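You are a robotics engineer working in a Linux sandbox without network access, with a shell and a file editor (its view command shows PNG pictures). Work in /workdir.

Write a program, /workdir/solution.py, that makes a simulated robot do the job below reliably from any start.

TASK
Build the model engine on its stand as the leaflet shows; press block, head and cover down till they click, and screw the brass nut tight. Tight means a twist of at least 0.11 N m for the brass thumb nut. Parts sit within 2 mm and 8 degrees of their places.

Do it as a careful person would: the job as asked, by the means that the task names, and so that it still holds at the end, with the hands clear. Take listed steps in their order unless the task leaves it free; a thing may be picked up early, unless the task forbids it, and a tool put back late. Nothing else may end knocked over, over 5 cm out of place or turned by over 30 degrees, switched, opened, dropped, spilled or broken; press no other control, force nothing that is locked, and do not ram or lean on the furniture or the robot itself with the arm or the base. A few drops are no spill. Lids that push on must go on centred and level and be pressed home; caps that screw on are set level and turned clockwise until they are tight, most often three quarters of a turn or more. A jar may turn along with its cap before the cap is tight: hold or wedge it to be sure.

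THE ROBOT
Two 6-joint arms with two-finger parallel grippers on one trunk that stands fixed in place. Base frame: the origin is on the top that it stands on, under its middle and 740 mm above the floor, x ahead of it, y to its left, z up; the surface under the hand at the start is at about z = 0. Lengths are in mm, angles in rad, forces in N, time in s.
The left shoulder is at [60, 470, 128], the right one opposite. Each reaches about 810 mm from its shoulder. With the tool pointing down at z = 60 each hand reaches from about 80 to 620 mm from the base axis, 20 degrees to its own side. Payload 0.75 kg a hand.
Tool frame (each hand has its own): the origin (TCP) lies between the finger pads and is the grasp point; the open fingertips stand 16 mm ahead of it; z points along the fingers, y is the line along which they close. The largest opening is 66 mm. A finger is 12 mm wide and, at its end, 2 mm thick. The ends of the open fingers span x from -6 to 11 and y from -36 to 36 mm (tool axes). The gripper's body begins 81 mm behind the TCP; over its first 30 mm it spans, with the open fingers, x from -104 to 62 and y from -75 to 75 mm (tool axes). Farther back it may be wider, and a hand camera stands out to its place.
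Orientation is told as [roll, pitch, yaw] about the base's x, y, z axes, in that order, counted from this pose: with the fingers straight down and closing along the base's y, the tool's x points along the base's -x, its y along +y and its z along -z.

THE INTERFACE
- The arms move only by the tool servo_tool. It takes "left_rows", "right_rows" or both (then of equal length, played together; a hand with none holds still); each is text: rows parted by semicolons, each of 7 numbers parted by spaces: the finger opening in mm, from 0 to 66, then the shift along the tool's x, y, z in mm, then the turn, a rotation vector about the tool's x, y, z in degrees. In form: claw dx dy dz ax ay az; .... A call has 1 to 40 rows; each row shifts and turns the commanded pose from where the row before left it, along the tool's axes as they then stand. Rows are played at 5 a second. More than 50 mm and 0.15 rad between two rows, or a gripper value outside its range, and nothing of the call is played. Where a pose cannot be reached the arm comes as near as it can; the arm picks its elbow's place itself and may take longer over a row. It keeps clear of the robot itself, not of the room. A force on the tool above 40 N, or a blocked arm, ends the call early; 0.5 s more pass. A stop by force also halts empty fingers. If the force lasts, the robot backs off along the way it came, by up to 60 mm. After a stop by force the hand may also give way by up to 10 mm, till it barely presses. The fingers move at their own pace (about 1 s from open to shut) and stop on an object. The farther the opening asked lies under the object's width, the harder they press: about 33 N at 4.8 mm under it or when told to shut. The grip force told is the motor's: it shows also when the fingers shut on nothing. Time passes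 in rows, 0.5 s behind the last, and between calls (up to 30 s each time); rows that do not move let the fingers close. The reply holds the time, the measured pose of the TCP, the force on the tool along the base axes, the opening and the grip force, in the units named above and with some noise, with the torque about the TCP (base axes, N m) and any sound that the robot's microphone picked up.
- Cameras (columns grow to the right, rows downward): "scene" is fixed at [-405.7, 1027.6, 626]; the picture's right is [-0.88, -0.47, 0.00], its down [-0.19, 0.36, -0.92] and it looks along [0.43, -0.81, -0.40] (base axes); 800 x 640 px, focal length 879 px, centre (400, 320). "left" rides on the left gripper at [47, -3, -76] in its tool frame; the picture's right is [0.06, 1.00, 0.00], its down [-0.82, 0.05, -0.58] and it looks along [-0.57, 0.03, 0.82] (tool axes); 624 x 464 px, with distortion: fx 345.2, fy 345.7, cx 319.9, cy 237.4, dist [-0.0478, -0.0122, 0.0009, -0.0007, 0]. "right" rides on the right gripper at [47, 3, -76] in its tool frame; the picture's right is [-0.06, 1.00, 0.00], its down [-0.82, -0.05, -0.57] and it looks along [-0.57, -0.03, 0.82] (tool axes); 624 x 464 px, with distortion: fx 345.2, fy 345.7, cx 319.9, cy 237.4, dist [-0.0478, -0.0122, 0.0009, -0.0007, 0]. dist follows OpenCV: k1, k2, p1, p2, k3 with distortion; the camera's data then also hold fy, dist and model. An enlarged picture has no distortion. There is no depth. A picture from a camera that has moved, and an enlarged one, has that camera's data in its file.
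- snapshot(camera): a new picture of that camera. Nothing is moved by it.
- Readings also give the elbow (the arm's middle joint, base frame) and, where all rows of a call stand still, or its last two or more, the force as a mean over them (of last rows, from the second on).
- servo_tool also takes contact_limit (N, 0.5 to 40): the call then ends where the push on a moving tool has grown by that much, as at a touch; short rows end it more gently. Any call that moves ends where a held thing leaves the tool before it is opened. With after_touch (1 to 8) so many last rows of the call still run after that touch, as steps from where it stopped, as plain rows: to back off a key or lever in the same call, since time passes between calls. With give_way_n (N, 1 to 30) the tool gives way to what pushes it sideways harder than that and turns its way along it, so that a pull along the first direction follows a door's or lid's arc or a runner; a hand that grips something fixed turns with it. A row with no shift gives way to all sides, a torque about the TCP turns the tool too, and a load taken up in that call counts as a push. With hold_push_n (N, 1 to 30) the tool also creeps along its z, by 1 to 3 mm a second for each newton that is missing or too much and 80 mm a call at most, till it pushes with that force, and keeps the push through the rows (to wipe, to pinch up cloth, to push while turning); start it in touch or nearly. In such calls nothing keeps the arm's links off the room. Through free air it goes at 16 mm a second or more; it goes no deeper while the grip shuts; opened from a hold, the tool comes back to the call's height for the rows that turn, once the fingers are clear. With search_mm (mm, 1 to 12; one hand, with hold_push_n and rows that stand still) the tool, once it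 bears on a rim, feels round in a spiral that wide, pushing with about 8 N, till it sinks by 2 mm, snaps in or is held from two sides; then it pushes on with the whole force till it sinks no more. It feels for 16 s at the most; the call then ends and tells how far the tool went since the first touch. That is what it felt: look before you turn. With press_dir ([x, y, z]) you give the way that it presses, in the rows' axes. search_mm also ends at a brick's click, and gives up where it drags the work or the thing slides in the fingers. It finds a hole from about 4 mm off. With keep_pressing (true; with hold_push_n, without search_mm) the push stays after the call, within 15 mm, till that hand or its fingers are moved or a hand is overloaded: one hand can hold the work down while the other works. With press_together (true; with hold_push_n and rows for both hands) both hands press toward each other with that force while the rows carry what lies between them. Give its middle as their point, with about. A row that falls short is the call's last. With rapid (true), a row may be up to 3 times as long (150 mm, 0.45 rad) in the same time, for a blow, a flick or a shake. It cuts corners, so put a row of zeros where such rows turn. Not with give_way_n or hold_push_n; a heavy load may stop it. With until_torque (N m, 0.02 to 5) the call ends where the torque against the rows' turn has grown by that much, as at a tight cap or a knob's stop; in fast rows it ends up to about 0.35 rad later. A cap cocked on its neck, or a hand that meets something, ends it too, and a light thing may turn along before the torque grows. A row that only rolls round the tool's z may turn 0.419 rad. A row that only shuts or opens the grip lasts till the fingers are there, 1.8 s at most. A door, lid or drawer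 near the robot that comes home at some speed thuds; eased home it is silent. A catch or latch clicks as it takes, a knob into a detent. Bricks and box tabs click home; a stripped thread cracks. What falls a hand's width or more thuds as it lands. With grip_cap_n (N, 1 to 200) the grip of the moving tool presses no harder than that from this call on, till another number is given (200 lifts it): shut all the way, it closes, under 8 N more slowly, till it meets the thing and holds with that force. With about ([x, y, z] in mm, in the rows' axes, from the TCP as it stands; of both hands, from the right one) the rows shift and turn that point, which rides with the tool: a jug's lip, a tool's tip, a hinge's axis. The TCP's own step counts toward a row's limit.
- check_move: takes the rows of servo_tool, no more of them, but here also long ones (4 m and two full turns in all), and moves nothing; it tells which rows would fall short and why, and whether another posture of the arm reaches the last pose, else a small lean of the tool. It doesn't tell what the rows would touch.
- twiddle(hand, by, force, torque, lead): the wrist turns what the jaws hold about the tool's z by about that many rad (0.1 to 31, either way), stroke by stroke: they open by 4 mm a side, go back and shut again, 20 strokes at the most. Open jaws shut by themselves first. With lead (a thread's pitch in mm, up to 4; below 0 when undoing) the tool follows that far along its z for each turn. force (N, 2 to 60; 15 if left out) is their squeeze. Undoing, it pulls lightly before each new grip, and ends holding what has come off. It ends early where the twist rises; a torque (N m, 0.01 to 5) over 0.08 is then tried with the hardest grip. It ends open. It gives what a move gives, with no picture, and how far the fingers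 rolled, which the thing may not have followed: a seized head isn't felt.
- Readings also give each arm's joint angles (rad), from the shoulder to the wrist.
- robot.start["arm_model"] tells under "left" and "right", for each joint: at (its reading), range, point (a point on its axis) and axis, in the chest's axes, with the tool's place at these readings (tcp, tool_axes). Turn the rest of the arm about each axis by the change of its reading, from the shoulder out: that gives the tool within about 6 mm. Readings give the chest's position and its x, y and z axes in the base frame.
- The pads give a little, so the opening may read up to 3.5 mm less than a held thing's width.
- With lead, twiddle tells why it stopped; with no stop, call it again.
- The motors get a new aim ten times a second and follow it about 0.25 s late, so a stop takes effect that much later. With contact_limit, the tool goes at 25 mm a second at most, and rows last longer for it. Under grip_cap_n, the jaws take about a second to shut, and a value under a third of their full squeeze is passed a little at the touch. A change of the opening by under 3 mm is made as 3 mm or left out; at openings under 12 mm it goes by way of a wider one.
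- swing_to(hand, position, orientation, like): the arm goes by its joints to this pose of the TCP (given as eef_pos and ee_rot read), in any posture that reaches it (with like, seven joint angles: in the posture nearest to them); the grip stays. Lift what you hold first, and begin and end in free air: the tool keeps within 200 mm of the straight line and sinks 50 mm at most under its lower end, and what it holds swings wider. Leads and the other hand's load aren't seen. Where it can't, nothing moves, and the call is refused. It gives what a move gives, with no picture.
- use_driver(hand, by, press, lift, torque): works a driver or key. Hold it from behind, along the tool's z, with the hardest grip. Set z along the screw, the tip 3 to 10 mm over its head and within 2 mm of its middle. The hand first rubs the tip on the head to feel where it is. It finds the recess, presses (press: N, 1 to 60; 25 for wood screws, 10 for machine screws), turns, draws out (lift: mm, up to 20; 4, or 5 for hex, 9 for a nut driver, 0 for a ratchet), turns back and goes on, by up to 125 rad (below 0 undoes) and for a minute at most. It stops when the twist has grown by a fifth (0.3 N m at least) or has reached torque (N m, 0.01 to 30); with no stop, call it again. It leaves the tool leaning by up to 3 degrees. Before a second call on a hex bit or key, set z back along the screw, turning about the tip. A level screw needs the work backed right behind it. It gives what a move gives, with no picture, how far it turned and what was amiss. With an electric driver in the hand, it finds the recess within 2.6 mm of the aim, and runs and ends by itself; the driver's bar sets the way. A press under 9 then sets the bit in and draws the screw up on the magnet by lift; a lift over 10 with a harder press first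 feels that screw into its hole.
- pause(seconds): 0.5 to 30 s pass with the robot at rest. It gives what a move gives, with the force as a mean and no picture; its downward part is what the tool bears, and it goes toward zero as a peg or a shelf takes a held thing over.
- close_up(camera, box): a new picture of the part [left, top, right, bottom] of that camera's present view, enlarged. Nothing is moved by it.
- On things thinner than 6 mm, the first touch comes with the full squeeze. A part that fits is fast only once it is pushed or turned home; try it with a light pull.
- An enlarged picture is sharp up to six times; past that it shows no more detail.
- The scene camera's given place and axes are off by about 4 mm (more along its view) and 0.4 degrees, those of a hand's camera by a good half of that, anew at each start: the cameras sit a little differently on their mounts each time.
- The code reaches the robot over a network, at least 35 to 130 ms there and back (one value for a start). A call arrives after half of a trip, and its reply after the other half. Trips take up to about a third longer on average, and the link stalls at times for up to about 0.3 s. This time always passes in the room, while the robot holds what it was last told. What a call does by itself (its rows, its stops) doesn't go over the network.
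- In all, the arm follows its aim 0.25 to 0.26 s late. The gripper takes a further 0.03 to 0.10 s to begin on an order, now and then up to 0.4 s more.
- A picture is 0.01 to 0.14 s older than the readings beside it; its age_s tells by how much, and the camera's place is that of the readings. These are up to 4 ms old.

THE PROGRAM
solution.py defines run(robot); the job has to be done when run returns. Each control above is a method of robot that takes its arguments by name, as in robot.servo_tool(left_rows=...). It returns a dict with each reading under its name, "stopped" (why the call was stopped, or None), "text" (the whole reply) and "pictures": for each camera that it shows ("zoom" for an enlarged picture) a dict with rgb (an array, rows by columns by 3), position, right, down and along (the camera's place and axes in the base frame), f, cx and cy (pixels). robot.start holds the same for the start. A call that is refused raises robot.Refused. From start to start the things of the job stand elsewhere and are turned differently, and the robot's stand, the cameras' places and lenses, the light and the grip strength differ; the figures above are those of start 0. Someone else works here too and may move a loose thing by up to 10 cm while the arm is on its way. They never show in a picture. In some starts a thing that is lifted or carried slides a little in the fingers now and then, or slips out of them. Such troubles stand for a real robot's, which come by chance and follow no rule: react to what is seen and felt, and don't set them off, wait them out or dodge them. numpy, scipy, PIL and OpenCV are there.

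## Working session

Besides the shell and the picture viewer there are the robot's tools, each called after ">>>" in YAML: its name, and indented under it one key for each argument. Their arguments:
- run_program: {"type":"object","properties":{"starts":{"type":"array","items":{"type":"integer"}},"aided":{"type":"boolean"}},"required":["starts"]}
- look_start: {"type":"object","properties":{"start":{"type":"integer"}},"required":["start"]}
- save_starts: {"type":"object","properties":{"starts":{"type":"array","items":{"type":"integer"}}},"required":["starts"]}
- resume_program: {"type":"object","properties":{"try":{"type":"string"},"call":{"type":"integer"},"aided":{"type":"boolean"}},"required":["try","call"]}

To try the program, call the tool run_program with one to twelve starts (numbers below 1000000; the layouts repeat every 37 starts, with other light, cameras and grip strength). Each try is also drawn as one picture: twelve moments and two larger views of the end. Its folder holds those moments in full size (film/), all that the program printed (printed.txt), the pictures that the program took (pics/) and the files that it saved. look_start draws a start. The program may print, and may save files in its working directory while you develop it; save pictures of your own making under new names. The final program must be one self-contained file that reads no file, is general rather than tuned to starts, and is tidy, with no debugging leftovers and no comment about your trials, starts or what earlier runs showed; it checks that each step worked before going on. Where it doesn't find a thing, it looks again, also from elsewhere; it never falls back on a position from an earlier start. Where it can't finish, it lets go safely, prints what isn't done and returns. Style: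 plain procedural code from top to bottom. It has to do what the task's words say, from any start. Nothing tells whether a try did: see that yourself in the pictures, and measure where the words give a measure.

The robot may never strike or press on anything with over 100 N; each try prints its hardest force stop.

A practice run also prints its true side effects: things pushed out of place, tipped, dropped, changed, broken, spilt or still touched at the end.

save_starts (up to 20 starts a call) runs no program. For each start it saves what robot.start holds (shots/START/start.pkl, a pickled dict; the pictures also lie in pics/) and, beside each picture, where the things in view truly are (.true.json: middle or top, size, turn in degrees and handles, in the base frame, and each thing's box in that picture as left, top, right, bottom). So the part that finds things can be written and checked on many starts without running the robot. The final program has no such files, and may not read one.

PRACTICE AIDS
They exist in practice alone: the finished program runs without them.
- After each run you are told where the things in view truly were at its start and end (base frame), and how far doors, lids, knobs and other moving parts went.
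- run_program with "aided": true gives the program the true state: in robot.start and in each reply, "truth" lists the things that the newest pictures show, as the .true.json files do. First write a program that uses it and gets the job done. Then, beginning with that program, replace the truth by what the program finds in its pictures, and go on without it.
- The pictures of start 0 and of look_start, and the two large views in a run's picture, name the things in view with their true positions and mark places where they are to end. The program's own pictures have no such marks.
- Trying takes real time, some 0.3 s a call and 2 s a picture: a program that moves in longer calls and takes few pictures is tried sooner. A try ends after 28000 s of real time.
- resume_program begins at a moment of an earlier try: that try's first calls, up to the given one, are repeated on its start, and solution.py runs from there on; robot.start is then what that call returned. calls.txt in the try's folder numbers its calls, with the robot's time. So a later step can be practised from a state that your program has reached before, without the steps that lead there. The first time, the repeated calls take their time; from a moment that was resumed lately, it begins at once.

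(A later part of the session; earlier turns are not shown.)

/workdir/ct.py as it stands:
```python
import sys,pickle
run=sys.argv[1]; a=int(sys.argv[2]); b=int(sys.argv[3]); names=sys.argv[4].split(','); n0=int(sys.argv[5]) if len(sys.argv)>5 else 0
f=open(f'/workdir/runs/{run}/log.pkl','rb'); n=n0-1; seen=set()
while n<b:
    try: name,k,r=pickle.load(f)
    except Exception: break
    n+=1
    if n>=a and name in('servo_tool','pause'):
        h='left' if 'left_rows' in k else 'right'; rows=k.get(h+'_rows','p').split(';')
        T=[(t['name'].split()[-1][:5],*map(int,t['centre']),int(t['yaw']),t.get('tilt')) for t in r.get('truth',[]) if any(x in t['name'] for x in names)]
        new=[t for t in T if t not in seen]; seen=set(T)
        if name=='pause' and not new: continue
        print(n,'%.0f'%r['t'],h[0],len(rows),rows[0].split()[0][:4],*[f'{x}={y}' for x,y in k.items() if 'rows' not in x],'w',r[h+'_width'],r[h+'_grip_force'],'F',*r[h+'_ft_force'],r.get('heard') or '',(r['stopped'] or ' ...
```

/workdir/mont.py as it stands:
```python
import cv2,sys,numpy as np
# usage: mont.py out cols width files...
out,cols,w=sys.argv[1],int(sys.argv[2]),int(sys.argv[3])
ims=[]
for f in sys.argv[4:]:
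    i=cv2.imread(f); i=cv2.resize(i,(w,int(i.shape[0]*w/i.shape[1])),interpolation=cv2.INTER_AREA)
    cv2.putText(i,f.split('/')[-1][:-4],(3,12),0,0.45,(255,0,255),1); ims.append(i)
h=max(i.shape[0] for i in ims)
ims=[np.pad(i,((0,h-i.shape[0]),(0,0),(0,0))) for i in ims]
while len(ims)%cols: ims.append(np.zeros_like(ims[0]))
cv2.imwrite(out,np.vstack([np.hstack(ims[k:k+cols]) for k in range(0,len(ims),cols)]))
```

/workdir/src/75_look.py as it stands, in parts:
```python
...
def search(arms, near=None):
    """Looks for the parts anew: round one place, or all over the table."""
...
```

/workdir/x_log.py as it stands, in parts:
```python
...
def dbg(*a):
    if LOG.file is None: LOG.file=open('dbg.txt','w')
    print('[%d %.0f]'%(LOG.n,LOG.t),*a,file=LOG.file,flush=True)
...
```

>>> run_program:
  starts: [0,41,5,7,11,14,16,18,19,20]
  aided: true

```text
start 0: the program ran to its end; ended at 1829 s after 1210 calls; force stops 0; side effects: none; picture: runs/053_start0/film.png
truly, at the start (base frame, mm): crankshaft middle [185.0, 223.0, 34.0], turned -90.0 degrees; piston middle [66.0, 290.0, 14.0], turned 102.0 degrees; piston middle [112.0, 242.0, 36.0], turned -90.0 degrees; piston middle [64.0, 228.0, 23.0], turned -28.0 degrees; piston middle [77.0, 156.0, 22.0], turned -12.0 degrees; camshaft middle [95.0, -313.0, 16.0], turned 180.0 degrees; camshaft middle [208.0, -209.0, 25.0], turned -90.0 degrees; spark plug boot middle [288.0, -261.0, 23.0], turned 173.0 degrees; spark plug boot middle [146.0, -200.0, 23.0], turned 9.0 degrees; spark plug boot middle [33.0, -257.0, 13.0], turned -115.0 degrees; air cleaner middle [327.0, -319.0, 16.0], turned -63.0 degrees; cylinder block middle [305.0, 200.0, 37.0], turned -79.0 degrees; cylinder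 head middle [311.0, 45.0, 39.0], turned -90.0 degrees; cam cover middle [297.0, -144.0, 24.0], turned 60.0 degrees; brass thumb nut middle [262.0, -303.0, 17.0], turned 119.0 degrees; engine leaflet middle [492.0, 13.0, 133.0], turned -89.0 degrees
truly, at the end (base frame, mm): crankshaft middle [149.0, 4.0, 68.0], turned -90.0 degrees; camshaft middle [134.0, -4.0, 167.0], turned -90.0 degrees; camshaft middle [162.0, -4.0, 167.0], turned -90.0 degrees; spark plug boot middle [149.0, -9.0, 189.0], turned 88.0 degrees; spark plug boot middle [149.0, 47.0, 189.0], turned -38.0 degrees; spark plug boot middle [149.0, 19.0, 189.0], turned -62.0 degrees; spark plug boot middle [149.0, -38.0, 189.0], turned -158.0 degrees; air cleaner middle [207.0, 5.0, 171.0], turned 48.0 degrees; cylinder block middle [149.0, 5.0, 106.0], turned -90.0 degrees; cylinder head middle [172.0, 5.0, 163.0], turned -90.0 degrees; cam cover middle [149.0, 5.0, 172.0], turned -90.0 degrees; brass thumb nut middle [207.0, 5.0, 185.0], turned -127.0 degrees; engine leaflet middle [492.0, 13.0, 133.0], turned -89.0 degrees; folded blue t-shirt middle [160.0, 703.0, 31.0], turned -89.0 degrees

start 41: the program ran to its end; ended at 1683 s after 1048 calls; force stops 0; side effects: none; picture: runs/053_start41/film.png
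truly, at the start (base frame, mm): crankshaft middle [185.0, 223.0, 34.0], turned -90.0 degrees; piston middle [112.0, 290.0, 36.0], turned -90.0 degrees; piston middle [70.0, 319.0, 22.0], turned 81.0 degrees; piston middle [81.0, 160.0, 22.0], turned -10.0 degrees; camshaft middle [158.0, -208.0, 25.0], turned -90.0 degrees; camshaft middle [208.0, -208.0, 25.0], turned -90.0 degrees; spark plug boot middle [109.0, -321.0, 13.0], turned 14.0 degrees; spark plug boot middle [98.0, -283.0, 23.0], turned 170.0 degrees; spark plug boot middle [102.0, -256.0, 25.0], turned -90.0 degrees; air cleaner middle [330.0, -302.0, 17.0], turned -119.0 degrees; cylinder block middle [299.0, 217.0, 37.0], turned 104.0 degrees; cylinder head middle [311.0, 45.0, 39.0], turned -90.0 degrees; cam cover middle [300.0, -137.0, 24.0], turned -67.0 degrees; brass thumb nut middle [267.0, -326.0, 8.0], turned -83.0 degrees; engine leaflet middle [492.0, -12.0, 133.0], turned -91.0 degrees; engine project board middle [220.0, 5.0, 20.0], turned -90.0 degrees
truly, at the end (base frame, mm): crankshaft middle [148.0, 4.0, 68.0], turned -90.0 degrees; camshaft middle [158.0, -209.0, 25.0], turned -90.0 degrees; camshaft middle [209.0, -208.0, 25.0], turned -90.0 degrees; spark plug boot middle [109.0, -321.0, 13.0], turned 14.0 degrees; spark plug boot middle [73.0, -113.0, 23.0], turned 96.0 degrees; spark plug boot middle [98.0, -283.0, 23.0], turned 170.0 degrees; spark plug boot middle [102.0, -256.0, 25.0], turned -90.0 degrees; air cleaner middle [330.0, -302.0, 17.0], turned -119.0 degrees; cylinder block middle [148.0, 5.0, 106.0], turned -90.0 degrees; cylinder head middle [171.0, 5.0, 163.0], turned -90.0 degrees; cam cover middle [300.0, -137.0, 24.0], turned -67.0 degrees; brass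 thumb nut middle [267.0, -326.0, 8.0], turned -83.0 degrees; engine leaflet middle [492.0, -12.0, 133.0], turned -91.0 degrees; folded blue t-shirt middle [160.0, 703.0, 31.0], turned -89.0 degrees
Not fitted: cam, cam, cover, boot, boot, boot, boot, cleaner, nut
The nut is not tight.

start 5: the program ran to its end; ended at 1748 s after 1154 calls; force stops 0; side effects: motor plug on the floor; picture: runs/053_start5/film.png
truly, at the start (base frame, mm): crankshaft middle [235.0, 223.0, 34.0], turned -90.0 degrees; piston middle [162.0, 290.0, 36.0], turned -90.0 degrees; piston middle [162.0, 242.0, 36.0], turned -90.0 degrees; piston middle [305.0, 324.0, 22.0], turned 52.0 degrees; piston middle [112.0, 303.0, 23.0], turned 114.0 degrees; camshaft middle [208.0, -208.0, 25.0], turned -90.0 degrees; camshaft middle [258.0, -208.0, 25.0], turned -90.0 degrees; spark plug boot middle [124.0, 174.0, 23.0], turned 134.0 degrees; spark plug boot middle [184.0, -252.0, 17.0], turned -86.0 degrees; spark plug boot middle [170.0, -313.0, 23.0], turned -43.0 degrees; air cleaner middle [371.0, -287.0, 17.0], turned 35.0 degrees; cylinder block middle [340.0, 223.0, 48.0], turned -90.0 degrees; cylinder head middle [361.0, 45.0, 39.0], turned -90.0 degrees; cam cover middle [364.0, -147.0, 24.0], turned -57.0 degrees; brass thumb nut middle [107.0, -234.0, 13.0], turned -89.0 degrees; engine leaflet middle [543.0, -11.0, 133.0], turned -91.0 degrees
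truly, at the end (base frame, mm): crankshaft middle [199.0, 5.0, 68.0], turned -90.0 degrees; camshaft middle [184.0, -2.0, 167.0], turned -90.0 degrees; camshaft middle [212.0, -2.0, 167.0], turned -90.0 degrees; spark plug boot middle [198.0, 20.0, 189.0], turned 179.0 degrees; spark plug boot middle [198.0, 48.0, 189.0], turned 179.0 degrees; spark plug boot middle [198.0, -8.0, 189.0], turned -143.0 degrees; air cleaner middle [371.0, -287.0, 17.0], turned 35.0 degrees; cylinder block middle [198.0, 6.0, 106.0], turned -90.0 degrees; cylinder head middle [221.0, 6.0, 163.0], turned -90.0 degrees; cam cover middle [198.0, 6.0, 172.0], turned -90.0 degrees; brass thumb nut middle [107.0, -234.0, 13.0], turned -89.0 degrees; engine project board middle [270.0, 5.0, 20.0], turned -90.0 degrees
Not fitted: boot, cleaner, nut
The nut is not tight.

start 7: the program ran to its end; ended at 1725 s after 1173 calls; force stops 0; side effects: none; picture: runs/053_start7/film.png
truly, at the start (base frame, mm): crankshaft middle [285.0, 223.0, 34.0], turned -90.0 degrees; piston middle [212.0, 290.0, 36.0], turned -90.0 degrees; piston middle [212.0, 242.0, 36.0], turned -90.0 degrees; piston middle [179.0, 152.0, 22.0], turned -19.0 degrees; piston middle [378.0, 324.0, 22.0], turned 81.0 degrees; camshaft middle [258.0, -208.0, 25.0], turned -90.0 degrees; camshaft middle [361.0, -148.0, 19.0], turned -87.0 degrees; spark plug boot middle [230.0, -114.0, 23.0], turned 56.0 degrees; spark plug boot middle [365.0, -26.0, 23.0], turned 74.0 degrees; spark plug boot middle [202.0, -214.0, 25.0], turned -90.0 degrees; spark plug boot middle [223.0, -258.0, 23.0], turned 0.0 degrees; air cleaner middle [442.0, -297.0, 17.0], turned -66.0 degrees; cylinder block middle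 [390.0, 223.0, 48.0], turned -90.0 degrees; cylinder head middle [409.0, 68.0, 39.0], turned 95.0 degrees; cam cover middle [420.0, -135.0, 24.0], turned -90.0 degrees; brass thumb nut middle [354.0, -309.0, 17.0], turned -37.0 degrees
truly, at the end (base frame, mm): crankshaft middle [249.0, 6.0, 68.0], turned -90.0 degrees; camshaft middle [263.0, -2.0, 167.0], turned -90.0 degrees; camshaft middle [235.0, -2.0, 167.0], turned -90.0 degrees; spark plug boot middle [249.0, 20.0, 189.0], turned 50.0 degrees; spark plug boot middle [248.0, 48.0, 189.0], turned 64.0 degrees; spark plug boot middle [249.0, -36.0, 189.0], turned -43.0 degrees; spark plug boot middle [249.0, -8.0, 189.0], turned -48.0 degrees; air cleaner middle [307.0, 6.0, 171.0], turned 178.0 degrees; cylinder block middle [249.0, 6.0, 106.0], turned -90.0 degrees; cylinder head middle [272.0, 6.0, 163.0], turned -90.0 degrees; cam cover middle [249.0, 6.0, 172.0], turned -90.0 degrees; brass thumb nut middle [307.0, 6.0, 185.0], turned -66.0 degrees; folded blue t-shirt middle [260.0, 703.0, 31.0], turned -89.0 degrees; folded blue t-shirt middle [263.0, 707.0, 10.0], turned -91.0 degrees; engine project board middle [320.0, 5.0, 20.0], turned -90.0 degrees; engine stand middle [264.0, 6.0, 76.0], turned -90.0 degrees

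start 11: the program ran to its end; ended at 2149 s after 1423 calls; force stops 0; side effects: none; picture: runs/053_start11/film.png
truly, at the start (base frame, mm): crankshaft middle [335.0, 173.0, 34.0], turned -90.0 degrees; piston middle [301.0, 176.0, 30.0], turned 80.0 degrees; piston middle [330.0, 276.0, 17.0], turned -124.0 degrees; piston middle [232.0, 288.0, 23.0], turned 176.0 degrees; piston middle [298.0, 126.0, 28.0], turned -108.0 degrees; camshaft middle [308.0, -259.0, 25.0], turned -90.0 degrees; camshaft middle [358.0, -259.0, 25.0], turned -90.0 degrees; spark plug boot middle [493.0, -325.0, 23.0], turned 15.0 degrees; spark plug boot middle [291.0, -169.0, 23.0], turned 175.0 degrees; spark plug boot middle [252.0, -264.0, 25.0], turned -90.0 degrees; spark plug boot middle [244.0, -349.0, 23.0], turned 82.0 degrees; air cleaner middle [310.0, -380.0, 13.0], turned -135.0 degrees; cylinder block middle [440.0, 173.0, 48.0], turned -90.0 degrees; cylinder head middle [461.0, -5.0, 39.0], turned -90.0 degrees; cam cover middle [459.0, -162.0, 24.0], turned -48.0 degrees; brass thumb nut middle [555.0, -272.0, 7.0], turned 59.0 degrees
truly, at the end (base frame, mm): crankshaft middle [297.0, -48.0, 68.0], turned -90.0 degrees; camshaft middle [283.0, -56.0, 167.0], turned -90.0 degrees; camshaft middle [311.0, -56.0, 167.0], turned -90.0 degrees; spark plug boot middle [297.0, -5.0, 189.0], turned 1.0 degrees; spark plug boot middle [297.0, -61.0, 189.0], turned 154.0 degrees; spark plug boot middle [296.0, -89.0, 189.0], turned -44.0 degrees; spark plug boot middle [297.0, -33.0, 189.0], turned -165.0 degrees; air cleaner middle [354.0, -48.0, 171.0], turned -39.0 degrees; cylinder block middle [297.0, -47.0, 106.0], turned -90.0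 degrees; cylinder head middle [319.0, -48.0, 163.0], turned -90.0 degrees; cam cover middle [297.0, -47.0, 172.0], turned -90.0 degrees; brass thumb nut middle [355.0, -48.0, 185.0], turned 31.0 degrees; engine stand middle [312.0, -48.0, 76.0], turned -90.0 degrees; engine project board middle [369.0, -45.0, 20.0], turned -90.0 degrees

start 14: the program ran to its end; ended at 1755 s after 1187 calls; force stops 0; side effects: none; picture: runs/053_start14/film.png
truly, at the start (base frame, mm): crankshaft middle [285.0, 223.0, 34.0], turned -90.0 degrees; piston middle [166.0, 286.0, 14.0], turned -115.0 degrees; piston middle [212.0, 242.0, 36.0], turned -90.0 degrees; piston middle [453.0, 241.0, 22.0], turned 126.0 degrees; piston middle [173.0, 214.0, 22.0], turned -1.0 degrees; camshaft middle [258.0, -209.0, 25.0], turned -90.0 degrees; camshaft middle [308.0, -209.0, 25.0], turned -90.0 degrees; spark plug boot middle [281.0, -391.0, 7.0], turned 8.0 degrees; spark plug boot middle [268.0, 124.0, 23.0], turned 116.0 degrees; spark plug boot middle [226.0, -218.0, 23.0], turned 3.0 degrees; spark plug boot middle [190.0, -311.0, 23.0], turned 62.0 degrees; air cleaner middle [404.0, -292.0, 17.0], turned 93.0 degrees; cylinder block middle [394.0, 158.0, 37.0], turned 175.0 degrees; cylinder head middle [411.0, 45.0, 39.0], turned -90.0 degrees; cam cover middle [420.0, -135.0, 24.0], turned -90.0 degrees; brass thumb nut middle [157.0, -226.0, 7.0], turned -161.0 degrees
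truly, at the end (base frame, mm): crankshaft middle [250.0, 6.0, 68.0], turned -89.0 degrees; camshaft middle [237.0, -2.0, 167.0], turned -89.0 degrees; camshaft middle [264.0, -2.0, 167.0], turned -89.0 degrees; spark plug boot middle [251.0, -35.0, 189.0], turned 97.0 degrees; spark plug boot middle [250.0, 48.0, 189.0], turned 129.0 degrees; spark plug boot middle [250.0, -8.0, 189.0], turned -55.0 degrees; spark plug boot middle [250.0, 20.0, 189.0], turned -71.0 degrees; air cleaner middle [308.0, 7.0, 171.0], turned -43.0 degrees; cylinder block middle [250.0, 6.0, 106.0], turned -89.0 degrees; cylinder head middle [273.0, 7.0, 163.0], turned -89.0 degrees; cam cover middle [250.0, 6.0, 172.0], turned -89.0 degrees; brass thumb nut middle [308.0, 7.0, 185.0], turned -30.0 degrees; folded blue t-shirt middle [260.0, 703.0, 31.0], turned -89.0 degrees; folded blue t-shirt middle [263.0, 707.0, 10.0], turned -91.0 degrees; engine project board middle [320.0, 5.0, 20.0], turned -90.0 degrees; engine stand middle [265.0, 7.0, 76.0], turned -89.0 degrees

start 16: the program ran to its end; ended at 1673 s after 1105 calls; force stops 0; side effects: none; picture: runs/053_start16/film.png
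truly, at the start (base frame, mm): crankshaft middle [314.0, 151.0, 28.0], turned -87.0 degrees; piston middle [199.0, 314.0, 12.0], turned -97.0 degrees; piston middle [212.0, 192.0, 36.0], turned -90.0 degrees; piston middle [373.0, 308.0, 23.0], turned 157.0 degrees; piston middle [271.0, 283.0, 23.0], turned 24.0 degrees; camshaft middle [258.0, -258.0, 25.0], turned -90.0 degrees; camshaft middle [308.0, -258.0, 25.0], turned -90.0 degrees; spark plug boot middle [365.0, -108.0, 23.0], turned -2.0 degrees; spark plug boot middle [224.0, -336.0, 23.0], turned -170.0 degrees; spark plug boot middle [229.0, -369.0, 13.0], turned -76.0 degrees; air cleaner middle [361.0, -362.0, 17.0], turned 95.0 degrees; cylinder block middle [390.0, 173.0, 48.0], turned -90.0 degrees; cylinder head middle [411.0, -5.0, 39.0], turned -90.0 degrees; cam cover middle [405.0, -224.0, 24.0], turned -47.0 degrees; brass thumb nut middle [155.0, -178.0, 7.0], turned 2.0 degrees; engine stand middle [263.0, -45.0, 76.0], turned -90.0 degrees
truly, at the end (base frame, mm): crankshaft middle [248.0, -46.0, 68.0], turned -90.0 degrees; camshaft middle [234.0, -53.0, 167.0], turned -90.0 degrees; camshaft middle [262.0, -53.0, 167.0], turned -90.0 degrees; spark plug boot middle [248.0, -59.0, 189.0], turned 75.0 degrees; spark plug boot middle [248.0, -3.0, 189.0], turned 1.0 degrees; spark plug boot middle [248.0, -31.0, 189.0], turned -94.0 degrees; spark plug boot middle [248.0, -87.0, 189.0], turned -132.0 degrees; air cleaner middle [306.0, -46.0, 171.0], turned 35.0 degrees; cylinder block middle [248.0, -45.0, 106.0], turned -90.0 degrees; cylinder head middle [271.0, -45.0, 163.0], turned -90.0 degrees; cam cover middle [248.0, -45.0, 172.0], turned -90.0 degrees; brass thumb nut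 middle [306.0, -45.0, 185.0], turned -69.0 degrees; engine stand middle [263.0, -45.0, 76.0], turned -90.0 degrees; engine project board middle [320.0, -45.0, 20.0], turned -90.0 degrees; engine leaflet middle [596.0, -46.0, 133.0], turned -90.0 degrees

start 18: the program ran to its end; ended at 1500 s after 1028 calls; force stops 0; side effects: motor filter is still touched; picture: runs/053_start18/film.png
truly, at the start (base frame, mm): crankshaft middle [285.0, 223.0, 34.0], turned -90.0 degrees; piston middle [224.0, 348.0, 11.0], turned -85.0 degrees; piston middle [212.0, 242.0, 36.0], turned -90.0 degrees; piston middle [174.0, 126.0, 22.0], turned 5.0 degrees; piston middle [212.0, 146.0, 36.0], turned -90.0 degrees; camshaft middle [258.0, -208.0, 25.0], turned -90.0 degrees; camshaft middle [331.0, -185.0, 19.0], turned 54.0 degrees; spark plug boot middle [192.0, -326.0, 13.0], turned -163.0 degrees; spark plug boot middle [173.0, -186.0, 23.0], turned 16.0 degrees; spark plug boot middle [202.0, -214.0, 25.0], turned -90.0 degrees; spark plug boot middle [219.0, -293.0, 23.0], turned -138.0 degrees; air cleaner middle [322.0, -329.0, 13.0], turned 172.0 degrees; cylinder block middle [390.0, 223.0, 48.0], turned -90.0 degrees; cylinder head middle [411.0, 45.0, 39.0], turned -90.0 degrees; cam cover middle [420.0, -135.0, 24.0], turned -90.0 degrees; brass thumb nut middle [361.0, -73.0, 17.0], turned 78.0 degrees
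truly, at the end (base frame, mm): crankshaft middle [248.0, 5.0, 68.0], turned -90.0 degrees; camshaft middle [262.0, -3.0, 167.0], turned -90.0 degrees; spark plug boot middle [248.0, -36.0, 189.0], turned -83.0 degrees; spark plug boot middle [248.0, 20.0, 189.0], turned -49.0 degrees; spark plug boot middle [248.0, -8.0, 189.0], turned -9.0 degrees; spark plug boot middle [248.0, 48.0, 189.0], turned -16.0 degrees; air cleaner middle [402.0, -273.0, 63.0], turned 164.0 degrees; cylinder block middle [248.0, 6.0, 106.0], turned -90.0 degrees; cylinder head middle [270.0, 5.0, 163.0], turned -90.0 degrees; cam cover middle [248.0, 6.0, 172.0], turned -90.0 degrees; brass thumb nut middle [361.0, -73.0, 17.0], turned 78.0 degrees; engine stand middle [263.0, 5.0, 76.0], turned -90.0 degrees; engine project board middle [320.0, 5.0, 20.0], turned -90.0 degrees; engine leaflet middle [593.0, -4.0, 133.0], turned -90.0 degrees
Not fitted: cleaner, nut
The nut is not tight.

start 19: the program ran to its end; ended at 1725 s after 1177 calls; force stops 0; side effects: none; picture: runs/053_start19/film.png
truly, at the start (base frame, mm): crankshaft middle [285.0, 223.0, 34.0], turned -90.0 degrees; piston middle [212.0, 290.0, 36.0], turned -90.0 degrees; piston middle [212.0, 242.0, 36.0], turned -90.0 degrees; piston middle [171.0, 117.0, 22.0], turned 6.0 degrees; piston middle [172.0, 314.0, 22.0], turned 24.0 degrees; camshaft middle [258.0, -208.0, 25.0], turned -90.0 degrees; camshaft middle [308.0, -208.0, 25.0], turned -90.0 degrees; spark plug boot middle [114.0, -131.0, 7.0], turned 161.0 degrees; spark plug boot middle [270.0, -321.0, 13.0], turned 41.0 degrees; spark plug boot middle [212.0, -288.0, 23.0], turned -94.0 degrees; spark plug boot middle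 [202.0, -256.0, 25.0], turned -90.0 degrees; air cleaner middle [365.0, -320.0, 16.0], turned -178.0 degrees; cylinder block middle [390.0, 223.0, 48.0], turned -90.0 degrees; cylinder head middle [411.0, 45.0, 39.0], turned -90.0 degrees; cam cover middle [420.0, -135.0, 24.0], turned -90.0 degrees; brass thumb nut middle [362.0, -209.0, 17.0], turned 126.0 degrees
truly, at the end (base frame, mm): crankshaft middle [248.0, 6.0, 68.0], turned -89.0 degrees; camshaft middle [234.0, -2.0, 167.0], turned -90.0 degrees; camshaft middle [262.0, -2.0, 167.0], turned -90.0 degrees; spark plug boot middle [248.0, -35.0, 189.0], turned 179.0 degrees; spark plug boot middle [248.0, 21.0, 189.0], turned -90.0 degrees; spark plug boot middle [248.0, 49.0, 189.0], turned 28.0 degrees; spark plug boot middle [248.0, -7.0, 189.0], turned 1.0 degrees; air cleaner middle [307.0, 7.0, 171.0], turned -56.0 degrees; cylinder block middle [248.0, 7.0, 106.0], turned -90.0 degrees; cylinder head middle [271.0, 7.0, 163.0], turned -90.0 degrees; cam cover middle [248.0, 7.0, 172.0], turned -90.0 degrees; brass thumb nut middle [306.0, 7.0, 185.0], turned -4.0 degrees; folded blue t-shirt middle [260.0, 703.0, 31.0], turned -89.0 degrees; folded blue t-shirt middle [263.0, 707.0, 10.0], turned -91.0 degrees; engine project board middle [320.0, 5.0, 20.0], turned -90.0 degrees; engine stand middle [263.0, 7.0, 76.0], turned -90.0 degrees

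start 20: the program ran to its end; ended at 1781 s after 1240 calls; force stops 0; side effects: none; picture: runs/053_start20/film.png
truly, at the start (base frame, mm): crankshaft middle [285.0, 223.0, 34.0], turned -90.0 degrees; piston middle [212.0, 290.0, 36.0], turned -90.0 degrees; piston middle [212.0, 242.0, 36.0], turned -90.0 degrees; piston middle [138.0, 207.0, 11.0], turned -3.0 degrees; piston middle [167.0, 348.0, 12.0], turned 125.0 degrees; camshaft middle [258.0, -208.0, 25.0], turned -90.0 degrees; camshaft middle [308.0, -208.0, 25.0], turned -90.0 degrees; spark plug boot middle [289.0, -327.0, 13.0], turned 136.0 degrees; spark plug boot middle [350.0, -193.0, 23.0], turned -121.0 degrees; spark plug boot middle [202.0, -214.0, 25.0], turned -90.0 degrees; spark plug boot middle [190.0, -319.0, 13.0], turned 34.0 degrees; air cleaner middle [408.0, -283.0, 17.0], turned 128.0 degrees; cylinder block middle [390.0, 223.0, 48.0], turned -90.0 degrees; cylinder head middle [411.0, 45.0, 39.0], turned -90.0 degrees; cam cover middle [420.0, -135.0, 24.0], turned -90.0 degrees; brass thumb nut middle [364.0, -110.0, 17.0], turned -92.0 degrees
truly, at the end (base frame, mm): crankshaft middle [248.0, 6.0, 68.0], turned -90.0 degrees; camshaft middle [234.0, -3.0, 167.0], turned -90.0 degrees; camshaft middle [262.0, -2.0, 167.0], turned -90.0 degrees; spark plug boot middle [248.0, 20.0, 189.0], turned -99.0 degrees; spark plug boot middle [247.0, 48.0, 189.0], turned -15.0 degrees; spark plug boot middle [248.0, -8.0, 189.0], turned 168.0 degrees; spark plug boot middle [248.0, -36.0, 189.0], turned -52.0 degrees; air cleaner middle [306.0, 6.0, 171.0], turned -42.0 degrees; cylinder block middle [248.0, 6.0, 106.0], turned -90.0 degrees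; cylinder head middle [271.0, 6.0, 163.0], turned -90.0 degrees; cam cover middle [248.0, 6.0, 172.0], turned -90.0 degrees; brass thumb nut middle [306.0, 6.0, 185.0], turned -159.0 degrees; folded blue t-shirt middle [260.0, 703.0, 31.0], turned -89.0 degrees; folded blue t-shirt middle [263.0, 707.0, 10.0], turned -91.0 degrees; engine project board middle [320.0, 5.0, 20.0], turned -90.0 degrees; engine stand middle [263.0, 6.0, 76.0], turned -90.0 degrees
```

```bash
cd /workdir; grep -E "SETBACK|CRASH|thud|crash" runs/053_*/dbg.txt | cut -c1-200 | sed 's/runs\/053_//; s/dbg.txt://' | awk '{k=$0; sub(/\[[0-9]+ [0-9]+\]/,"",k); if(k!=p) print; else n++; p=k}'
```

```text
start0/[543 771] SETBACK the fingers missed the cam
start11/[177 295] SETBACK the piston has moved
start11/[183 306] SETBACK the piston is not where it was
start11/[686 1016] SETBACK the fingers missed the cam
start16/[39 89] SETBACK the crank is not where it was
start16/[484 690] SETBACK the fingers missed the cam
start18/[422 609] SETBACK the head has moved
start18/[428 614] SETBACK the head is not where it was
start18/[522 753] SETBACK the fingers missed the cam
start18/[917 1318] SETBACK it is not clear how the cleaner sits in the fingers
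start19/[88 152] SETBACK the block has moved
start20/[370 494] SETBACK the piston does not go in
start41/[49 108] SETBACK the crank has slipped from the fingers
start41/[520 793] SETBACK no loose piston is to be seen
start41/[690 1067] SETBACK the head has moved
start41/[779 1191] SETBACK the fingers missed the cam
start5/[87 158] SETBACK the block has moved
start5/[236 377] SETBACK it found no way there; nothing moved
start5/[804 1170] SETBACK the boot is not home
start5/[810 1178] SETBACK the boot is not where it was
start5/[854 1256] SETBACK no loose boot is to be seen
start7/[482 685] SETBACK the fingers missed the cam
```

```bash
cd /workdir && cat lg.sh; for s in 0 7 11 16 18 41; do echo == $s; grep -B3 "missed the cam" runs/053_start$s/dbg.txt | grep -v "miss [0-9]" | head -8|cut -c1-150; done; grep -h -A0 "PLAN cam" runs/053_*/dbg.txt | head -40; grep -c "missed the cam" runs/053_*/dbg.txt
```

```text
#!/bin/bash
# lg.sh run from to : dbg lines by call number, good locates hidden, settle misses joined
python - "$@" <<'P'
import sys,re,glob
f=sorted(glob.glob(f'/workdir/runs/*{sys.argv[1]}/dbg.txt'))[-1]; a=int(sys.argv[2]) if len(sys.argv)>2 else 0; b=int(sys.argv[3]) if len(sys.argv)>3 else 1e9
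out=''
for l in open(f):
    m=re.match(r'\[(\d+) ',l)
    if m and not a<=int(m[1])<=b: continue
    if re.search(r'locate \w+ True',l) and len(sys.argv)<5: continue
    if '  miss' in l: out=out.rstrip('\n')+' ~'+l.split()[-1]+'\n'; continue
    out+=re.sub(r' +',' ',l)[:230].rstrip()+'\n'
print(out)
P
== 0
[541 769] take [ 0.07 -0.04 -1.01 -0.2  -1.47 -1.59]
[543 771] width 10.1 13.8
[543 771] SETBACK the fingers missed the cam
== 7
[480 682] take [ 0.74 -0.22  0.42  1.34  1.26 -4.86]
[482 685] width 10.1 14.1
[482 685] SETBACK the fingers missed the cam
== 11
[684 1013] take [-0.14 -0.05  0.38 -1.42  1.67 -2.63]
[686 1016] width 10.1 12.6
[686 1016] SETBACK the fingers missed the cam
--
[747 1114] take [ 0.28 -0.51 -0.39  3.24  2.36  0.51]
[749 1116] width 10.1 12.5
[749 1116] SETBACK the fingers missed the cam
--
== 16
[482 687] take [ 0.42  0.04 -0.4  -0.55 -1.59 -1.2 ]
[484 690] width 10.3 10.5
[484 690] SETBACK the fingers missed the cam
== 18
[520 751] take [-0.34  0.23  0.47  4.4   7.87 -6.19]
[522 753] width 10.2 12.6
[522 753] SETBACK the fingers missed the cam
== 41
[777 1188] take [-0.3  -0.7   0.32 -0.97  1.73  0.54]
[779 1191] width 10.1 15.7
[779 1191] SETBACK the fingers missed the cam
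--
[798 1225] take [ 0.29 -0.26  0.52 -1.41  6.36  3.9 ]
[800 1228] width 10.1 18.0
[800 1228] SETBACK the fingers missed the cam
--
[533 754] PLAN cam 1.7 right 7 [-0.  0. -1.] True
--
[552 786] PLAN cam 1.8 right 7 [-0.01 -0.   -1.  ] True
--
[603 859] PLAN cam 11.9 right 10 [ 0.38  0.   -0.92] True
--
[674 992] PLAN cam 1.7 right 7 [-0.01 -0.   -1.  ] True
--
[695 1031] PLAN cam 1.6 right 7 [-0.  0. -1.] True
--
[738 1095] PLAN cam 1.7 right 7 [-0. -0. -1.] True
--
[760 1131] PLAN cam 1.6 right 7 [ 0.  0. -1.] True
--
[778 1159] PLAN cam 1.7 right 7 [-0.01  0.   -1.  ] True
--
[797 1190] PLAN cam 1.7 right 7 [-0. -0. -1.] True
--
[817 1219] PLAN cam 1.7 right 7 [ 0.  0. -1.] True
--
[836 1248] PLAN cam 1.7 right 7 [ 0. -0. -1.] True
--
[503 718] PLAN cam 1.7 right 7 [-0.  0. -1.] True
--
[551 785] PLAN cam 1.9 right 7 [-0. -0. -1.] True
--
[475 674] PLAN cam 1.7 right 7 [-0.  0. -1.] True
--
[494 705] PLAN cam 1.7 right 7 [-0.  0. -1.] True
--
[541 774] PLAN cam 1.7 right 7 [-0. -0. -1.] True
--
[509 730] PLAN cam 1.8 right 7 [ 0.  0. -1.] True
--
[531 769] PLAN cam 1.8 right 7 [ 0. -0. -1.] True
--
[578 839] PLAN cam 2.8 right 7 [-0.04  0.03 -1.  ] True
--
[469 666] PLAN cam 1.7 right 7 [ 0. -0. -1.] True
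--
runs/053_start0/dbg.txt:1
runs/053_start11/dbg.txt:6
runs/053_start14/dbg.txt:0
runs/053_start16/dbg.txt:1
runs/053_start18/dbg.txt:1
runs/053_start19/dbg.txt:0
runs/053_start20/dbg.txt:0
runs/053_start41/dbg.txt:14
runs/053_start5/dbg.txt:0
runs/053_start7/dbg.txt:1
```

```bash
cd /workdir && python - <<'EOF'
import re,glob,collections
D=collections.defaultdict(list)
for f in glob.glob('runs/053_*/dbg.txt'):
    k=None
    for l in open(f):
        m=re.search(r'PLAN (\w+) \S+ \w+ (\d+)',l)
        if m: k=(m[1],int(m[2]))
        if 'HOOK' in l: k=('hook',18)
        m=re.search(r'\] width (\S+) (\S+)',l)
        if m: D[k].append(float(m[1]))
for k,v in sorted(D.items()): print(k,len(v),min(v),sorted(v)[len(v)//2],max(v))
EOF
./lg.sh 053_start18 890 1100 | head -90
```

```text
('block', 54) 10 53.6 53.7 53.8
('boot', 14) 37 12.2 12.6 12.9
('cam', 7) 41 9.8 10.1 10.3
('cam', 10) 1 11.3 11.3 11.3
('cleaner', 50) 8 48.3 49.0 49.5
('cover', 54) 9 53.0 53.2 53.3
('crank', 27) 11 26.8 27.0 27.4
('head', 54) 10 53.4 53.5 53.6
('hook', 18) 3 17.4 17.6 18.3
('nut', 26) 7 24.9 25.4 25.5
('piston', 10) 4 9.5 9.7 9.7
('piston', 23) 47 21.7 22.0 22.5
 ~0.87
[890 1290] take [-0.05 0.7 0.94 7.07 1.18 7.23]
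[892 1292] width 49.0 6.1
[893 1295] put 0.8622435114467405
[899 1302] refit cleaner 2 0.63 145 [ 0.29 -1.53 -0.51 -8.98 -5.06 -0.12] ~1.48
[904 1305] refit cleaner 2 0.61 139 [-0.07 -0.03 -0.13 -1.73 3.38 -0.14] ~2.00 ~1.08 ~0.75 ~1.58 ~0.98 ~0.28
[910 1312] down 24.0 [-1. 0.84 26.9 0.63 9.38 0.42] 4.1
[911 1314] down 15.333333333333334 [-0.5 1.93 17.89 1.18 2.4 -4.57] -1.2
[912 1316] down 6.666666666666668 [-0.09 2.25 13.05 3.93 7.63 -7.16] 11.0
[917 1318] refit cleaner 2 0.26 45 [ -0.44 1.58 5. -521.54 -71.43 0.98]
[917 1318] SETBACK it is not clear how the cleaner sits in the fingers
[917 1318] put 2.8877005531254003
[923 1329] refit cleaner 2 0.22 39 [ 0.94 0.54 4.45 -353.94 320.1 14.45]
[923 1329] SETBACK it is not clear how the cleaner sits in the fingers
[923 1329] put 2.88782011523658
[930 1339] refit cleaner 2 0.23 37 [ 0.46 0.25 4.97 -140.8 263.73 -2.7 ]
[930 1339] SETBACK it is not clear how the cleaner sits in the fingers
[930 1339] put 2.8876553081554883
[937 1349] refit cleaner 2 0.24 39 [ -2.25 -1.2 0.55 -228.5 409.34 -5.07]
[937 1349] SETBACK it is not clear how the cleaner sits in the fingers
[937 1349] put 2.8876383425473815
[944 1359] refit cleaner 2 0.20 32 [ 0.37 0.52 5.33 -159.79 181.49 4.62]
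[944 1359] SETBACK it is not clear how the cleaner sits in the fingers
[944 1359] put 2.887691169194734
[951 1369] refit cleaner 2 0.18 43 [ 0.95 0.86 -0.6 -22.03 -48.93 -1.72]
[951 1369] SETBACK it is not clear how the cleaner sits in the fingers
[951 1369] put 2.887624806282049
[958 1378] refit cleaner 2 0.27 64 [ -3.24 -1.97 -0.09 -337.6 522.58 8.9 ]
[958 1378] SETBACK it is not clear how the cleaner sits in the fingers
[958 1378] put 2.8876560610339292
[965 1388] refit cleaner 2 0.24 36 [ 0.42 0.27 4.95 -144.08 258.49 -1.6 ]
[965 1388] SETBACK it is not clear how the cleaner sits in the fingers
[965 1388] put 2.887650567454817
[972 1399] refit cleaner 2 0.26 59 [ -2.77 -1.81 0.29 -332.48 490.86 12.45]
[972 1399] SETBACK it is not clear how the cleaner sits in the fingers
[972 1399] put 2.8876657786548527
[979 1409] refit cleaner 2 0.24 50 [1.22 0.17 6.81 7.06 4.17 1.1 ]
[979 1409] SETBACK it is not clear how the cleaner sits in the fingers
[979 1409] put 2.8876136939769688
[986 1420] refit cleaner 2 0.23 38 [ -0.79 -0.18 3.38 -96.01 215.32 1.13]
[986 1420] SETBACK it is not clear how the cleaner sits in the fingers
[986 1420] put 2.8876722721711854
[993 1432] refit cleaner 2 0.29 41 [ 0.75 0.64 3.64 -56.16 420.12 -4.93]
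[993 1432] SETBACK it is not clear how the cleaner sits in the fingers
[993 1432] put 2.8876920567559403
[1000 1445] refit cleaner 2 0.25 38 [ -0.56 -0.06 3.53 -32.2 262.09 -1.88]
[1000 1445] SETBACK it is not clear how the cleaner sits in the fingers
[1000 1445] put 2.8876749350171296
[1007 1458] refit cleaner 2 0.25 49 [ 1.1 -0.64 6.52 27.55 -8.94 1.97]
[1007 1458] SETBACK it is not clear how the cleaner sits in the fingers
[1007 1458] === STEP withdraw
[1007 1458] put 2.8878278472754744
[1014 1473] refit cleaner 2 0.27 38 [ 0.39 0.82 2.77 -29.62 363.52 -4.64]
[1014 1473] SETBACK it is not clear how the cleaner sits in the fingers
[1014 1473] put 2.887717858773532
[1021 1486] refit cleaner 2 0.27 58 [ -1.86 0.83 0.33 -53.49 569.07 -15.72]
[1021 1486] SETBACK it is not clear how the cleaner sits in the fingers
[1021 1486] put 2.88764141604368
[1028 1499] refit cleaner 2 0.26 38 [ -1.31 0.11 2.64 -3.26 226.74 2.06]
[1028 1499] SETBACK it is not clear how the cleaner sits in the fingers
[1028 1499] END cpu 260 mem 410
```

```bash
cd /workdir && python ct.py 053_start18 905 925 cleaner | head -40; ls runs/053_start18/s09[01]* runs/053_start18/s092*; python mont.py v/a.png 3 500 runs/053_start18/s0904* runs/053_start18/s0917* runs/053_start18/s0923*
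```

```text
905 1307 r 2 0.00 w 48.3 5.1 F 9.6 21.9 6.6   ('clean', 306, 5, 204, -93, 1)
906 1308 r 2 0.00 w 48.3 4.3 F 2.7 7.5 1.1   ('clean', 305, 5, 203, -93, 1)
907 1309 r 2 0.00 w 48.3 4.3 F 8.2 19.3 6.0   ('clean', 305, 7, 203, -93, 0)
908 1310 r 2 0.00 w 48.3 5.0 F 9.0 22.2 7.0   ('clean', 306, 6, 199, -93, 0)
909 1311 r 2 0.00 w 48.3 4.0 F -1.3 -4.4 -6.0   ('clean', 306, 6, 201, -93, 0)
910 1312 r 4 0.00 w 48.3 4.1 F 4.9 11.7 4.1   ('clean', 306, 7, 199, -93, 1)
911 1314 r 7 0.00 w 47.3 6.2 F 0.8 0.1 -1.2   ('clean', 309, 6, 198, -99, 27)
912 1316 r 7 0.00 w 47.3 5.8 F 5.5 13.4 11.0   ('clean', 310, 6, 195, -96, 38)
913 1318 r 5 0.00 w 47.3 5.4 F -6.8 -16.5 -7.6   ('clean', 308, 5, 218, -96, 39)
918 1326 r 17 0.00 w 47.3 5.4 F -5.8 -6.8 0.2   ('clean', 353, -204, 62, -151, 39)
919 1329 l 9 66.0 w 66.0 0.0 F 1.8 -0.4 4.0  
924 1334 l 12 66.0 w 66.0 0.1 F 7.4 -2.5 3.8   ('clean', 354, -203, 62, -151, 39)
925 1336 r 5 0.00 w 47.3 5.5 F -7.9 -5.8 -0.2   ('clean', 400, -256, 60, -162, 39)
runs/053_start18/s0904_0_fit_cleaner.jpg
runs/053_start18/s0904_1_fit_cleaner.jpg
runs/053_start18/s0917_0_fit_cleaner.jpg
runs/053_start18/s0917_1_fit_cleaner.jpg
runs/053_start18/s0923_0_fit_cleaner.jpg
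runs/053_start18/s0923_1_fit_cleaner.jpg
```

View /workdir/v/a.png

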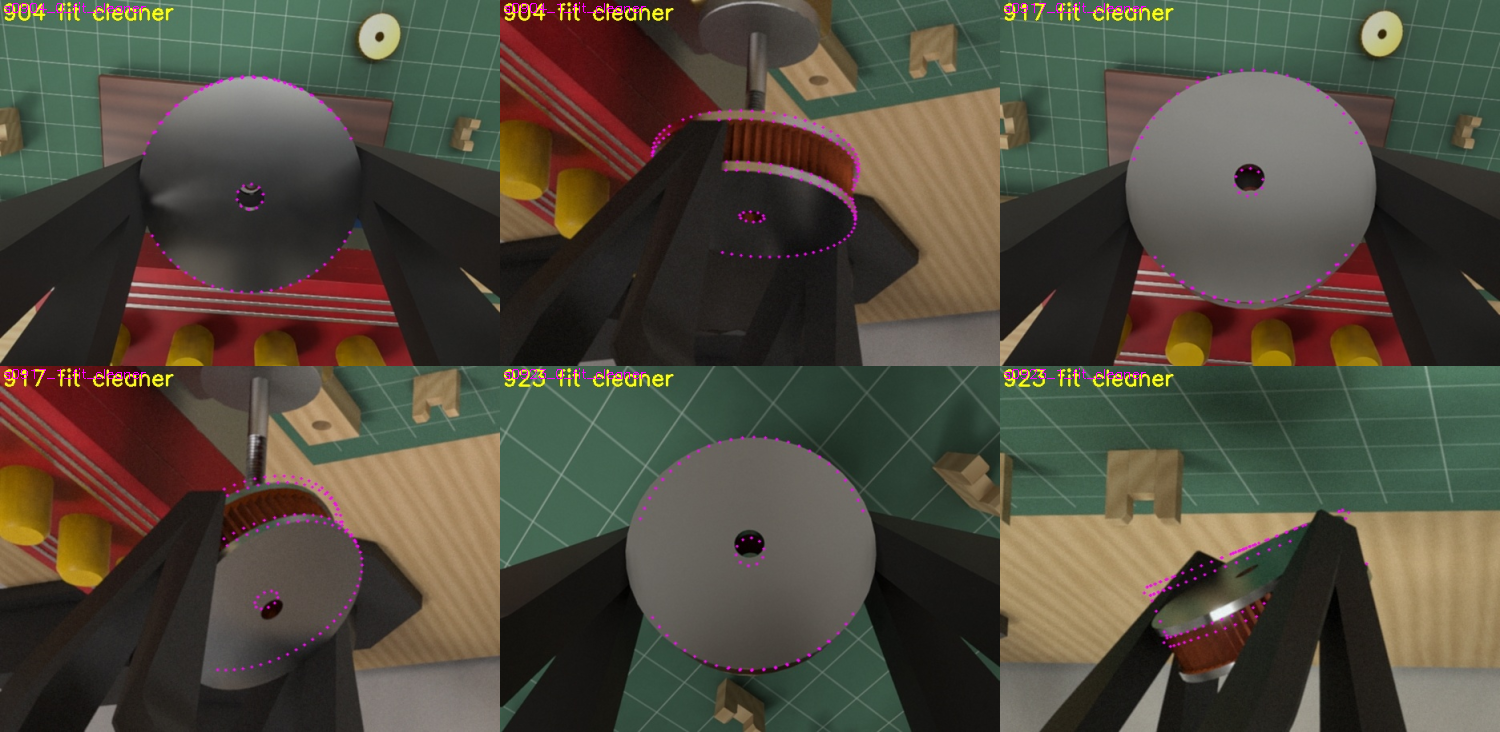

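```bash
cd /workdir && ./lg.sh 053_start5 760 812; python ct.py 053_start5 780 800 boot | cut -c1-220 | head -40; ./lg.sh 053_start5 225 245
```

```text
[760 1121] put 2.8930456617873617
[766 1128] refit boot 2 0.53 39 [ 0.77 -1.38 0.36 19.44 23.91 -0.46] ~4.40 ~2.28
[772 1132] refit boot 2 0.54 44 [-0.06 -0.51 0.04 -2.97 -8.89 0.27] ~2.28 ~0.48
[774 1136] down 8.0 [ 0.03 0.6 8.23 -0.31 6.95 2.51] 3.8
[775 1138] down 3.0 [ 0.15 0.47 7.97 6.16 10.9 2.85] 8.7
[776 1140] down -2.0 [ 0.08 0.27 7.71 17.21 9.67 5.63] 11.9
[780 1142] locate left False 0.66 384 False [ 1.03 0.38 0.9 -0.89 -2.88 -0.57] 8.7 6
[781 1142] refit boot 1 0.68 33 [ -0.62 2.51 -0.43 -62.84 -17.52 -1.1 ] ~2.40 ~1.04 ~1.05 ~0.78 ~0.67 ~0.54
[787 1150] down 8.0 [ 0.09 -0.55 7.77 -7.29 -2.02 7.15] 2.6
[788 1152] down 3.0 [ 0.36 0.17 2.98 -6.12 -3.98 2.21] 3.8
[789 1153] down -2.0 [0.5 0.28 1.27 3.81 3.25 2.03] 8.7
[793 1153] refit boot 2 0.40 26 [ 0.44 -1.42 -0.38 -25.4 -5.1 -0.35]
[793 1153] high [ 0.63 -0.96 0.51]
[804 1170] engine 0.57 983 [-0.49 0.16 1.82]
[804 1170] refit boot 2 0.22 22 [ -0.81 0.93 3.53 -3.52 1.67 -218.67]
[804 1170] inspect [-0.19 0.18 4.04] tilt 0.023
[804 1170] SETBACK the boot is not home
[810 1178] examine boot [ 0. 0.18 18.09 0.89] [ 43.6 -73.3 184.09] [ 2.28 -1.72 1.65]
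[810 1178] SETBACK the boot is not where it was

782 1145 r 5 0.00 w 12.6 18.8 F 2.0 -0.1 2.9   ('boot', 198, 20, 189, 179, 0) ('boot', 198, 48, 189, 179, 0) ('boot', 196, -35, 202, -104, 3) ('boot', 198, -8, 189, -143, 0)
783 1146 r 2 0.00 w 12.6 17.8 F 0.2 2.3 2.6   ('boot', 196, -36, 201, -104, 3)
784 1146 r 2 0.00 w 12.6 17.8 F 0.4 1.8 3.5   ('boot', 197, -36, 203, -104, 4)
785 1148 r 2 0.00 w 12.6 18.3 F -1.7 2.7 2.6   ('boot', 197, -36, 202, -104, 4)
786 1148 r 2 0.00 w 12.6 18.4 F 0.6 0.2 0.8  
787 1150 r 4 0.00 w 12.6 18.5 F -1.3 3.5 2.6   ('boot', 197, -36, 197, -103, 6)
788 1152 r 5 0.00 w 12.6 18.3 F -1.4 2.2 3.8   ('boot', 197, -37, 192, -104, 6)
789 1153 r 4 0.00 w 12.6 18.1 F -0.9 -1.8 8.7   ('boot', 197, -37, 191, -104, 6)
794 1155 r 2 18.1 w 17.6 0.0 F -0.4 1.0 4.0 thud  ('boot', -11, -200, 12, 170, 89)
795 1156 r 2 18.1 w 17.6 0.0 F -0.2 -0.3 4.3 thud  ('boot', -245, -80, -684, -56, 62)
796 1158 r 8 18.1 w 17.6 0.2 F 0.3 1.8 -5.3 thud, thud  ('boot', -244, 382, -733, 27, 90)
797 1160 r 2 66.0 w 66.0 0.1 F -0.3 0.9 -5.4  
798 1163 l 10 66.0 w 66.0 0.1 F 8.3 -2.7 2.9  
799 1165 r 9 66.0 w 66.0 0.1 F -0.3 -4.6 -2.9  
[232 361] stray? boot [ 152.84 -149.06 12.61] False
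[232 361] engine 0.54 749 [-0.27 0.21 0.8 ]
[232 361] refit piston 2 0.58 31 [ 0.56 -0.21 -15.71 16.32 -36.63 -2441.97]
[232 361] inspect [ 0.71 -0.3 0.25] tilt 0.031
[232 361] === STEP piston
[236 377] SETBACK it found no way there; nothing moved
```

```bash
cd /workdir && ./lg.sh 053_start41 30 62; python ct.py 053_start41 44 52 crank | cut -c1-220 | head -20; ./lg.sh 053_start20 300 372 | cut -c1-170
```

```text
[33 52] engine 0.59 4389 [-0.12 0.07 1.06]
[33 52] stock block [-203.67 43.13 27.2 ] [0.53 0.8 0.66]
[33 52] stock cover [141.51 80.36 0.04] [0.39 0.53 0.72]
[33 52] stock head [-40.4 68.26 -0.96] [0.58 0.82 0.71]
[33 52] stock crank [-218.36 -34.99 23.93] [0.34 0.49 0.69]
[33 52] stock cleaner [306.6 110.34 7.02] [0.62 0.84 0.74]
[33 52] stock cam [204.76 -61.7 15.05] [0.38 0.67 0.57]
[33 52] stock cam [204.79 -11.17 14.75] [0.36 0.65 0.55]
[33 52] stock piston [-285.34 -108.55 26.91] [0.29 0.53 0.54]
[33 52] stock piston [-155.18 -138.92 11.67] [0.27 0.51 0.52]
[33 52] stock piston [-314.21 -149.5 12.21] [0.23 0.53 0.45]
[33 52] stock piston [-405.26 -34.2 13.43] [0.09 0.15 0.57]
[33 52] stock piston [-405.38 -34.24 13.37] [0.09 0.15 0.57]
[33 52] stock piston [-405.31 -34.21 13.36] [0.09 0.15 0.56]
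[33 52] stock nut [330.69 46.84 -1.92] [0.53 0.83 0.64]
[33 52] stock boot [ 117.89 -146.82 12.8 ] [0.49 0.75 0.65]
[33 52] stock boot [ 287.87 -122.08 12.69] [0.49 0.75 0.66]
[33 52] stock boot [ 261.08 -118.15 15.36] [0.47 0.75 0.63]
[33 52] stock boot [ 325.67 -111.36 2.73] [0.45 0.68 0.66]
[33 52] === STEP crank
[39 90] examine crank [ 0.48 0.56 557.26 -0.01] [-218.11 -35.06 23.7 ] [ 0.25 -0.07 -0.24]
[39 90] PLAN crank 8.5 left 27 [-0.01 -0. -1. ] True
[42 97] refit crank 1 0.70 297 [-0.54 0.29 0.51 0.13 -8.52 -1.18] ~3.18 ~0.87 ~0.72
[46 103] take [-0.11 0.66 -0.65 2.26 -0.31 6.72]
[48 105] width 27.0 9.6
[49 108] SETBACK the crank has slipped from the fingers

44 100 l 4 39.0 w 38.9 0.0 F 0.7 -1.8 4.9   ('crank', 185, 223, 34, -90, 0)
45 101 l 2 39.0 w 38.9 0.0 F 2.3 -3.3 2.4  
46 103 l 4 39.0 w 38.9 0.1 F -0.8 -2.2 5.3  
47 104 l 2 0.00 grip_cap_n=12 w 27.0 9.4 F 1.4 -2.5 6.8  
48 105 l 2 0.00 grip_cap_n=12 w 27.0 9.6 F 1.9 -2.1 7.8  
49 108 l 8 0.00 w 6.8 0.0 F 0.0 -0.4 1.8  stopped in row 8 (left hand): the held thing left the tool;  ('crank', 185, 225, 34, -90, 0)
50 109 l 2 12.3 w 11.9 0.0 F -0.6 0.6 -1.2  
51 111 l 7 12.3 w 11.9 0.0 F -0.9 -1.4 -7.0  
52 113 l 2 66.0 w 65.9 0.1 F 0.3 0.6 -5.3  
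[300 424] refit piston 2 0.64 71 [-0.08 0.04 -0.08 -2.02 -1.28 0.03] ~2.73 ~1.32 ~0.74 ~0.95 ~1.05 ~1.03 ~1.92 ~1.46 ~1.01 ~0.48
[310 436] down 3.0 [ 2.87 -0.39 7.02 -1.34 -22.72 -1.45] 4.2
[311 438] down -2.0 [ 3.01 0.36 5.71 3.07 -20.12 -1.96] 8.9
[315 439] locate right False 0.72 622 False [ 0.17 -0.21 -1.37 -5.35 -1.14 -0.01] 9.5 6
[316 439] refit piston 1 0.86 34 [ -0.16 0.71 1.19 208.34 -85.05 1.96] ~5.83 ~3.68 ~1.90 ~2.40 ~1.61 ~1.63 ~1.62 ~1.51 ~1.13 ~1.03
[327 454] down 3.0 [-0.14 0.64 7.27 2.33 1.2 -0.65] 8.4
[328 456] down -2.0 [ 0.1 1.66 6.98 8.78 -10.38 -3.74] 14.9
[332 457] locate right False 0.72 618 False [ 0.07 0.27 -2.2 -8.43 -1. 0.53] 11.5 6
[333 457] refit piston 1 0.88 36 [ 0.01 -0.04 0.59 12.07 -10.61 0.66] ~1.48 ~0.83 ~0.81 ~0.50
[337 462] down 3.0 [-0.59 -0.04 8.35 4. -8.78 -1.76] 2.6
[338 464] down -2.0 [ 0.23 0.7 8.12 9. -14.37 -4.94] 14.4
[342 466] locate right False 0.70 591 False [-0.01 0.54 -2.42 -9.15 -0.87 0.96] 10.9 6
[343 466] refit piston 1 0.89 37 [ 0.03 -0.04 0.16 -3.18 -1.05 0.53] ~1.30 ~1.31 ~1.24 ~1.24 ~1.17 ~1.16 ~1.18 ~1.13 ~1.18 ~1.27
[354 478] down 3.0 [ 0.3 -1.22 8.42 1.88 -0.88 -3.5 ] 13.0
[355 480] down -2.0 [ -0.07 -0.6 8.35 5.97 -17.48 -10.47] 18.5
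[359 481] locate right False 0.71 608 False [ 0.04 1.03 -2.77 -10.4 -0.32 1.38] 11.3 6
[360 481] refit piston 1 0.86 36 [-0.05 -0.12 0.22 2.34 -9.63 0.02] ~1.28 ~1.02 ~1.11 ~1.13 ~1.12 ~1.14 ~1.03 ~0.64
[368 490] down 3.0 [ 1.3 1.34 7.84 9.14 -17.27 0.76] 14.9
[369 492] down -2.0 [ 1.83 4.45 6.99 13.82 -39.41 -1.06] 15.4
[370 494] SETBACK the piston does not go in
[370 494] put 0.3846895304938709
```

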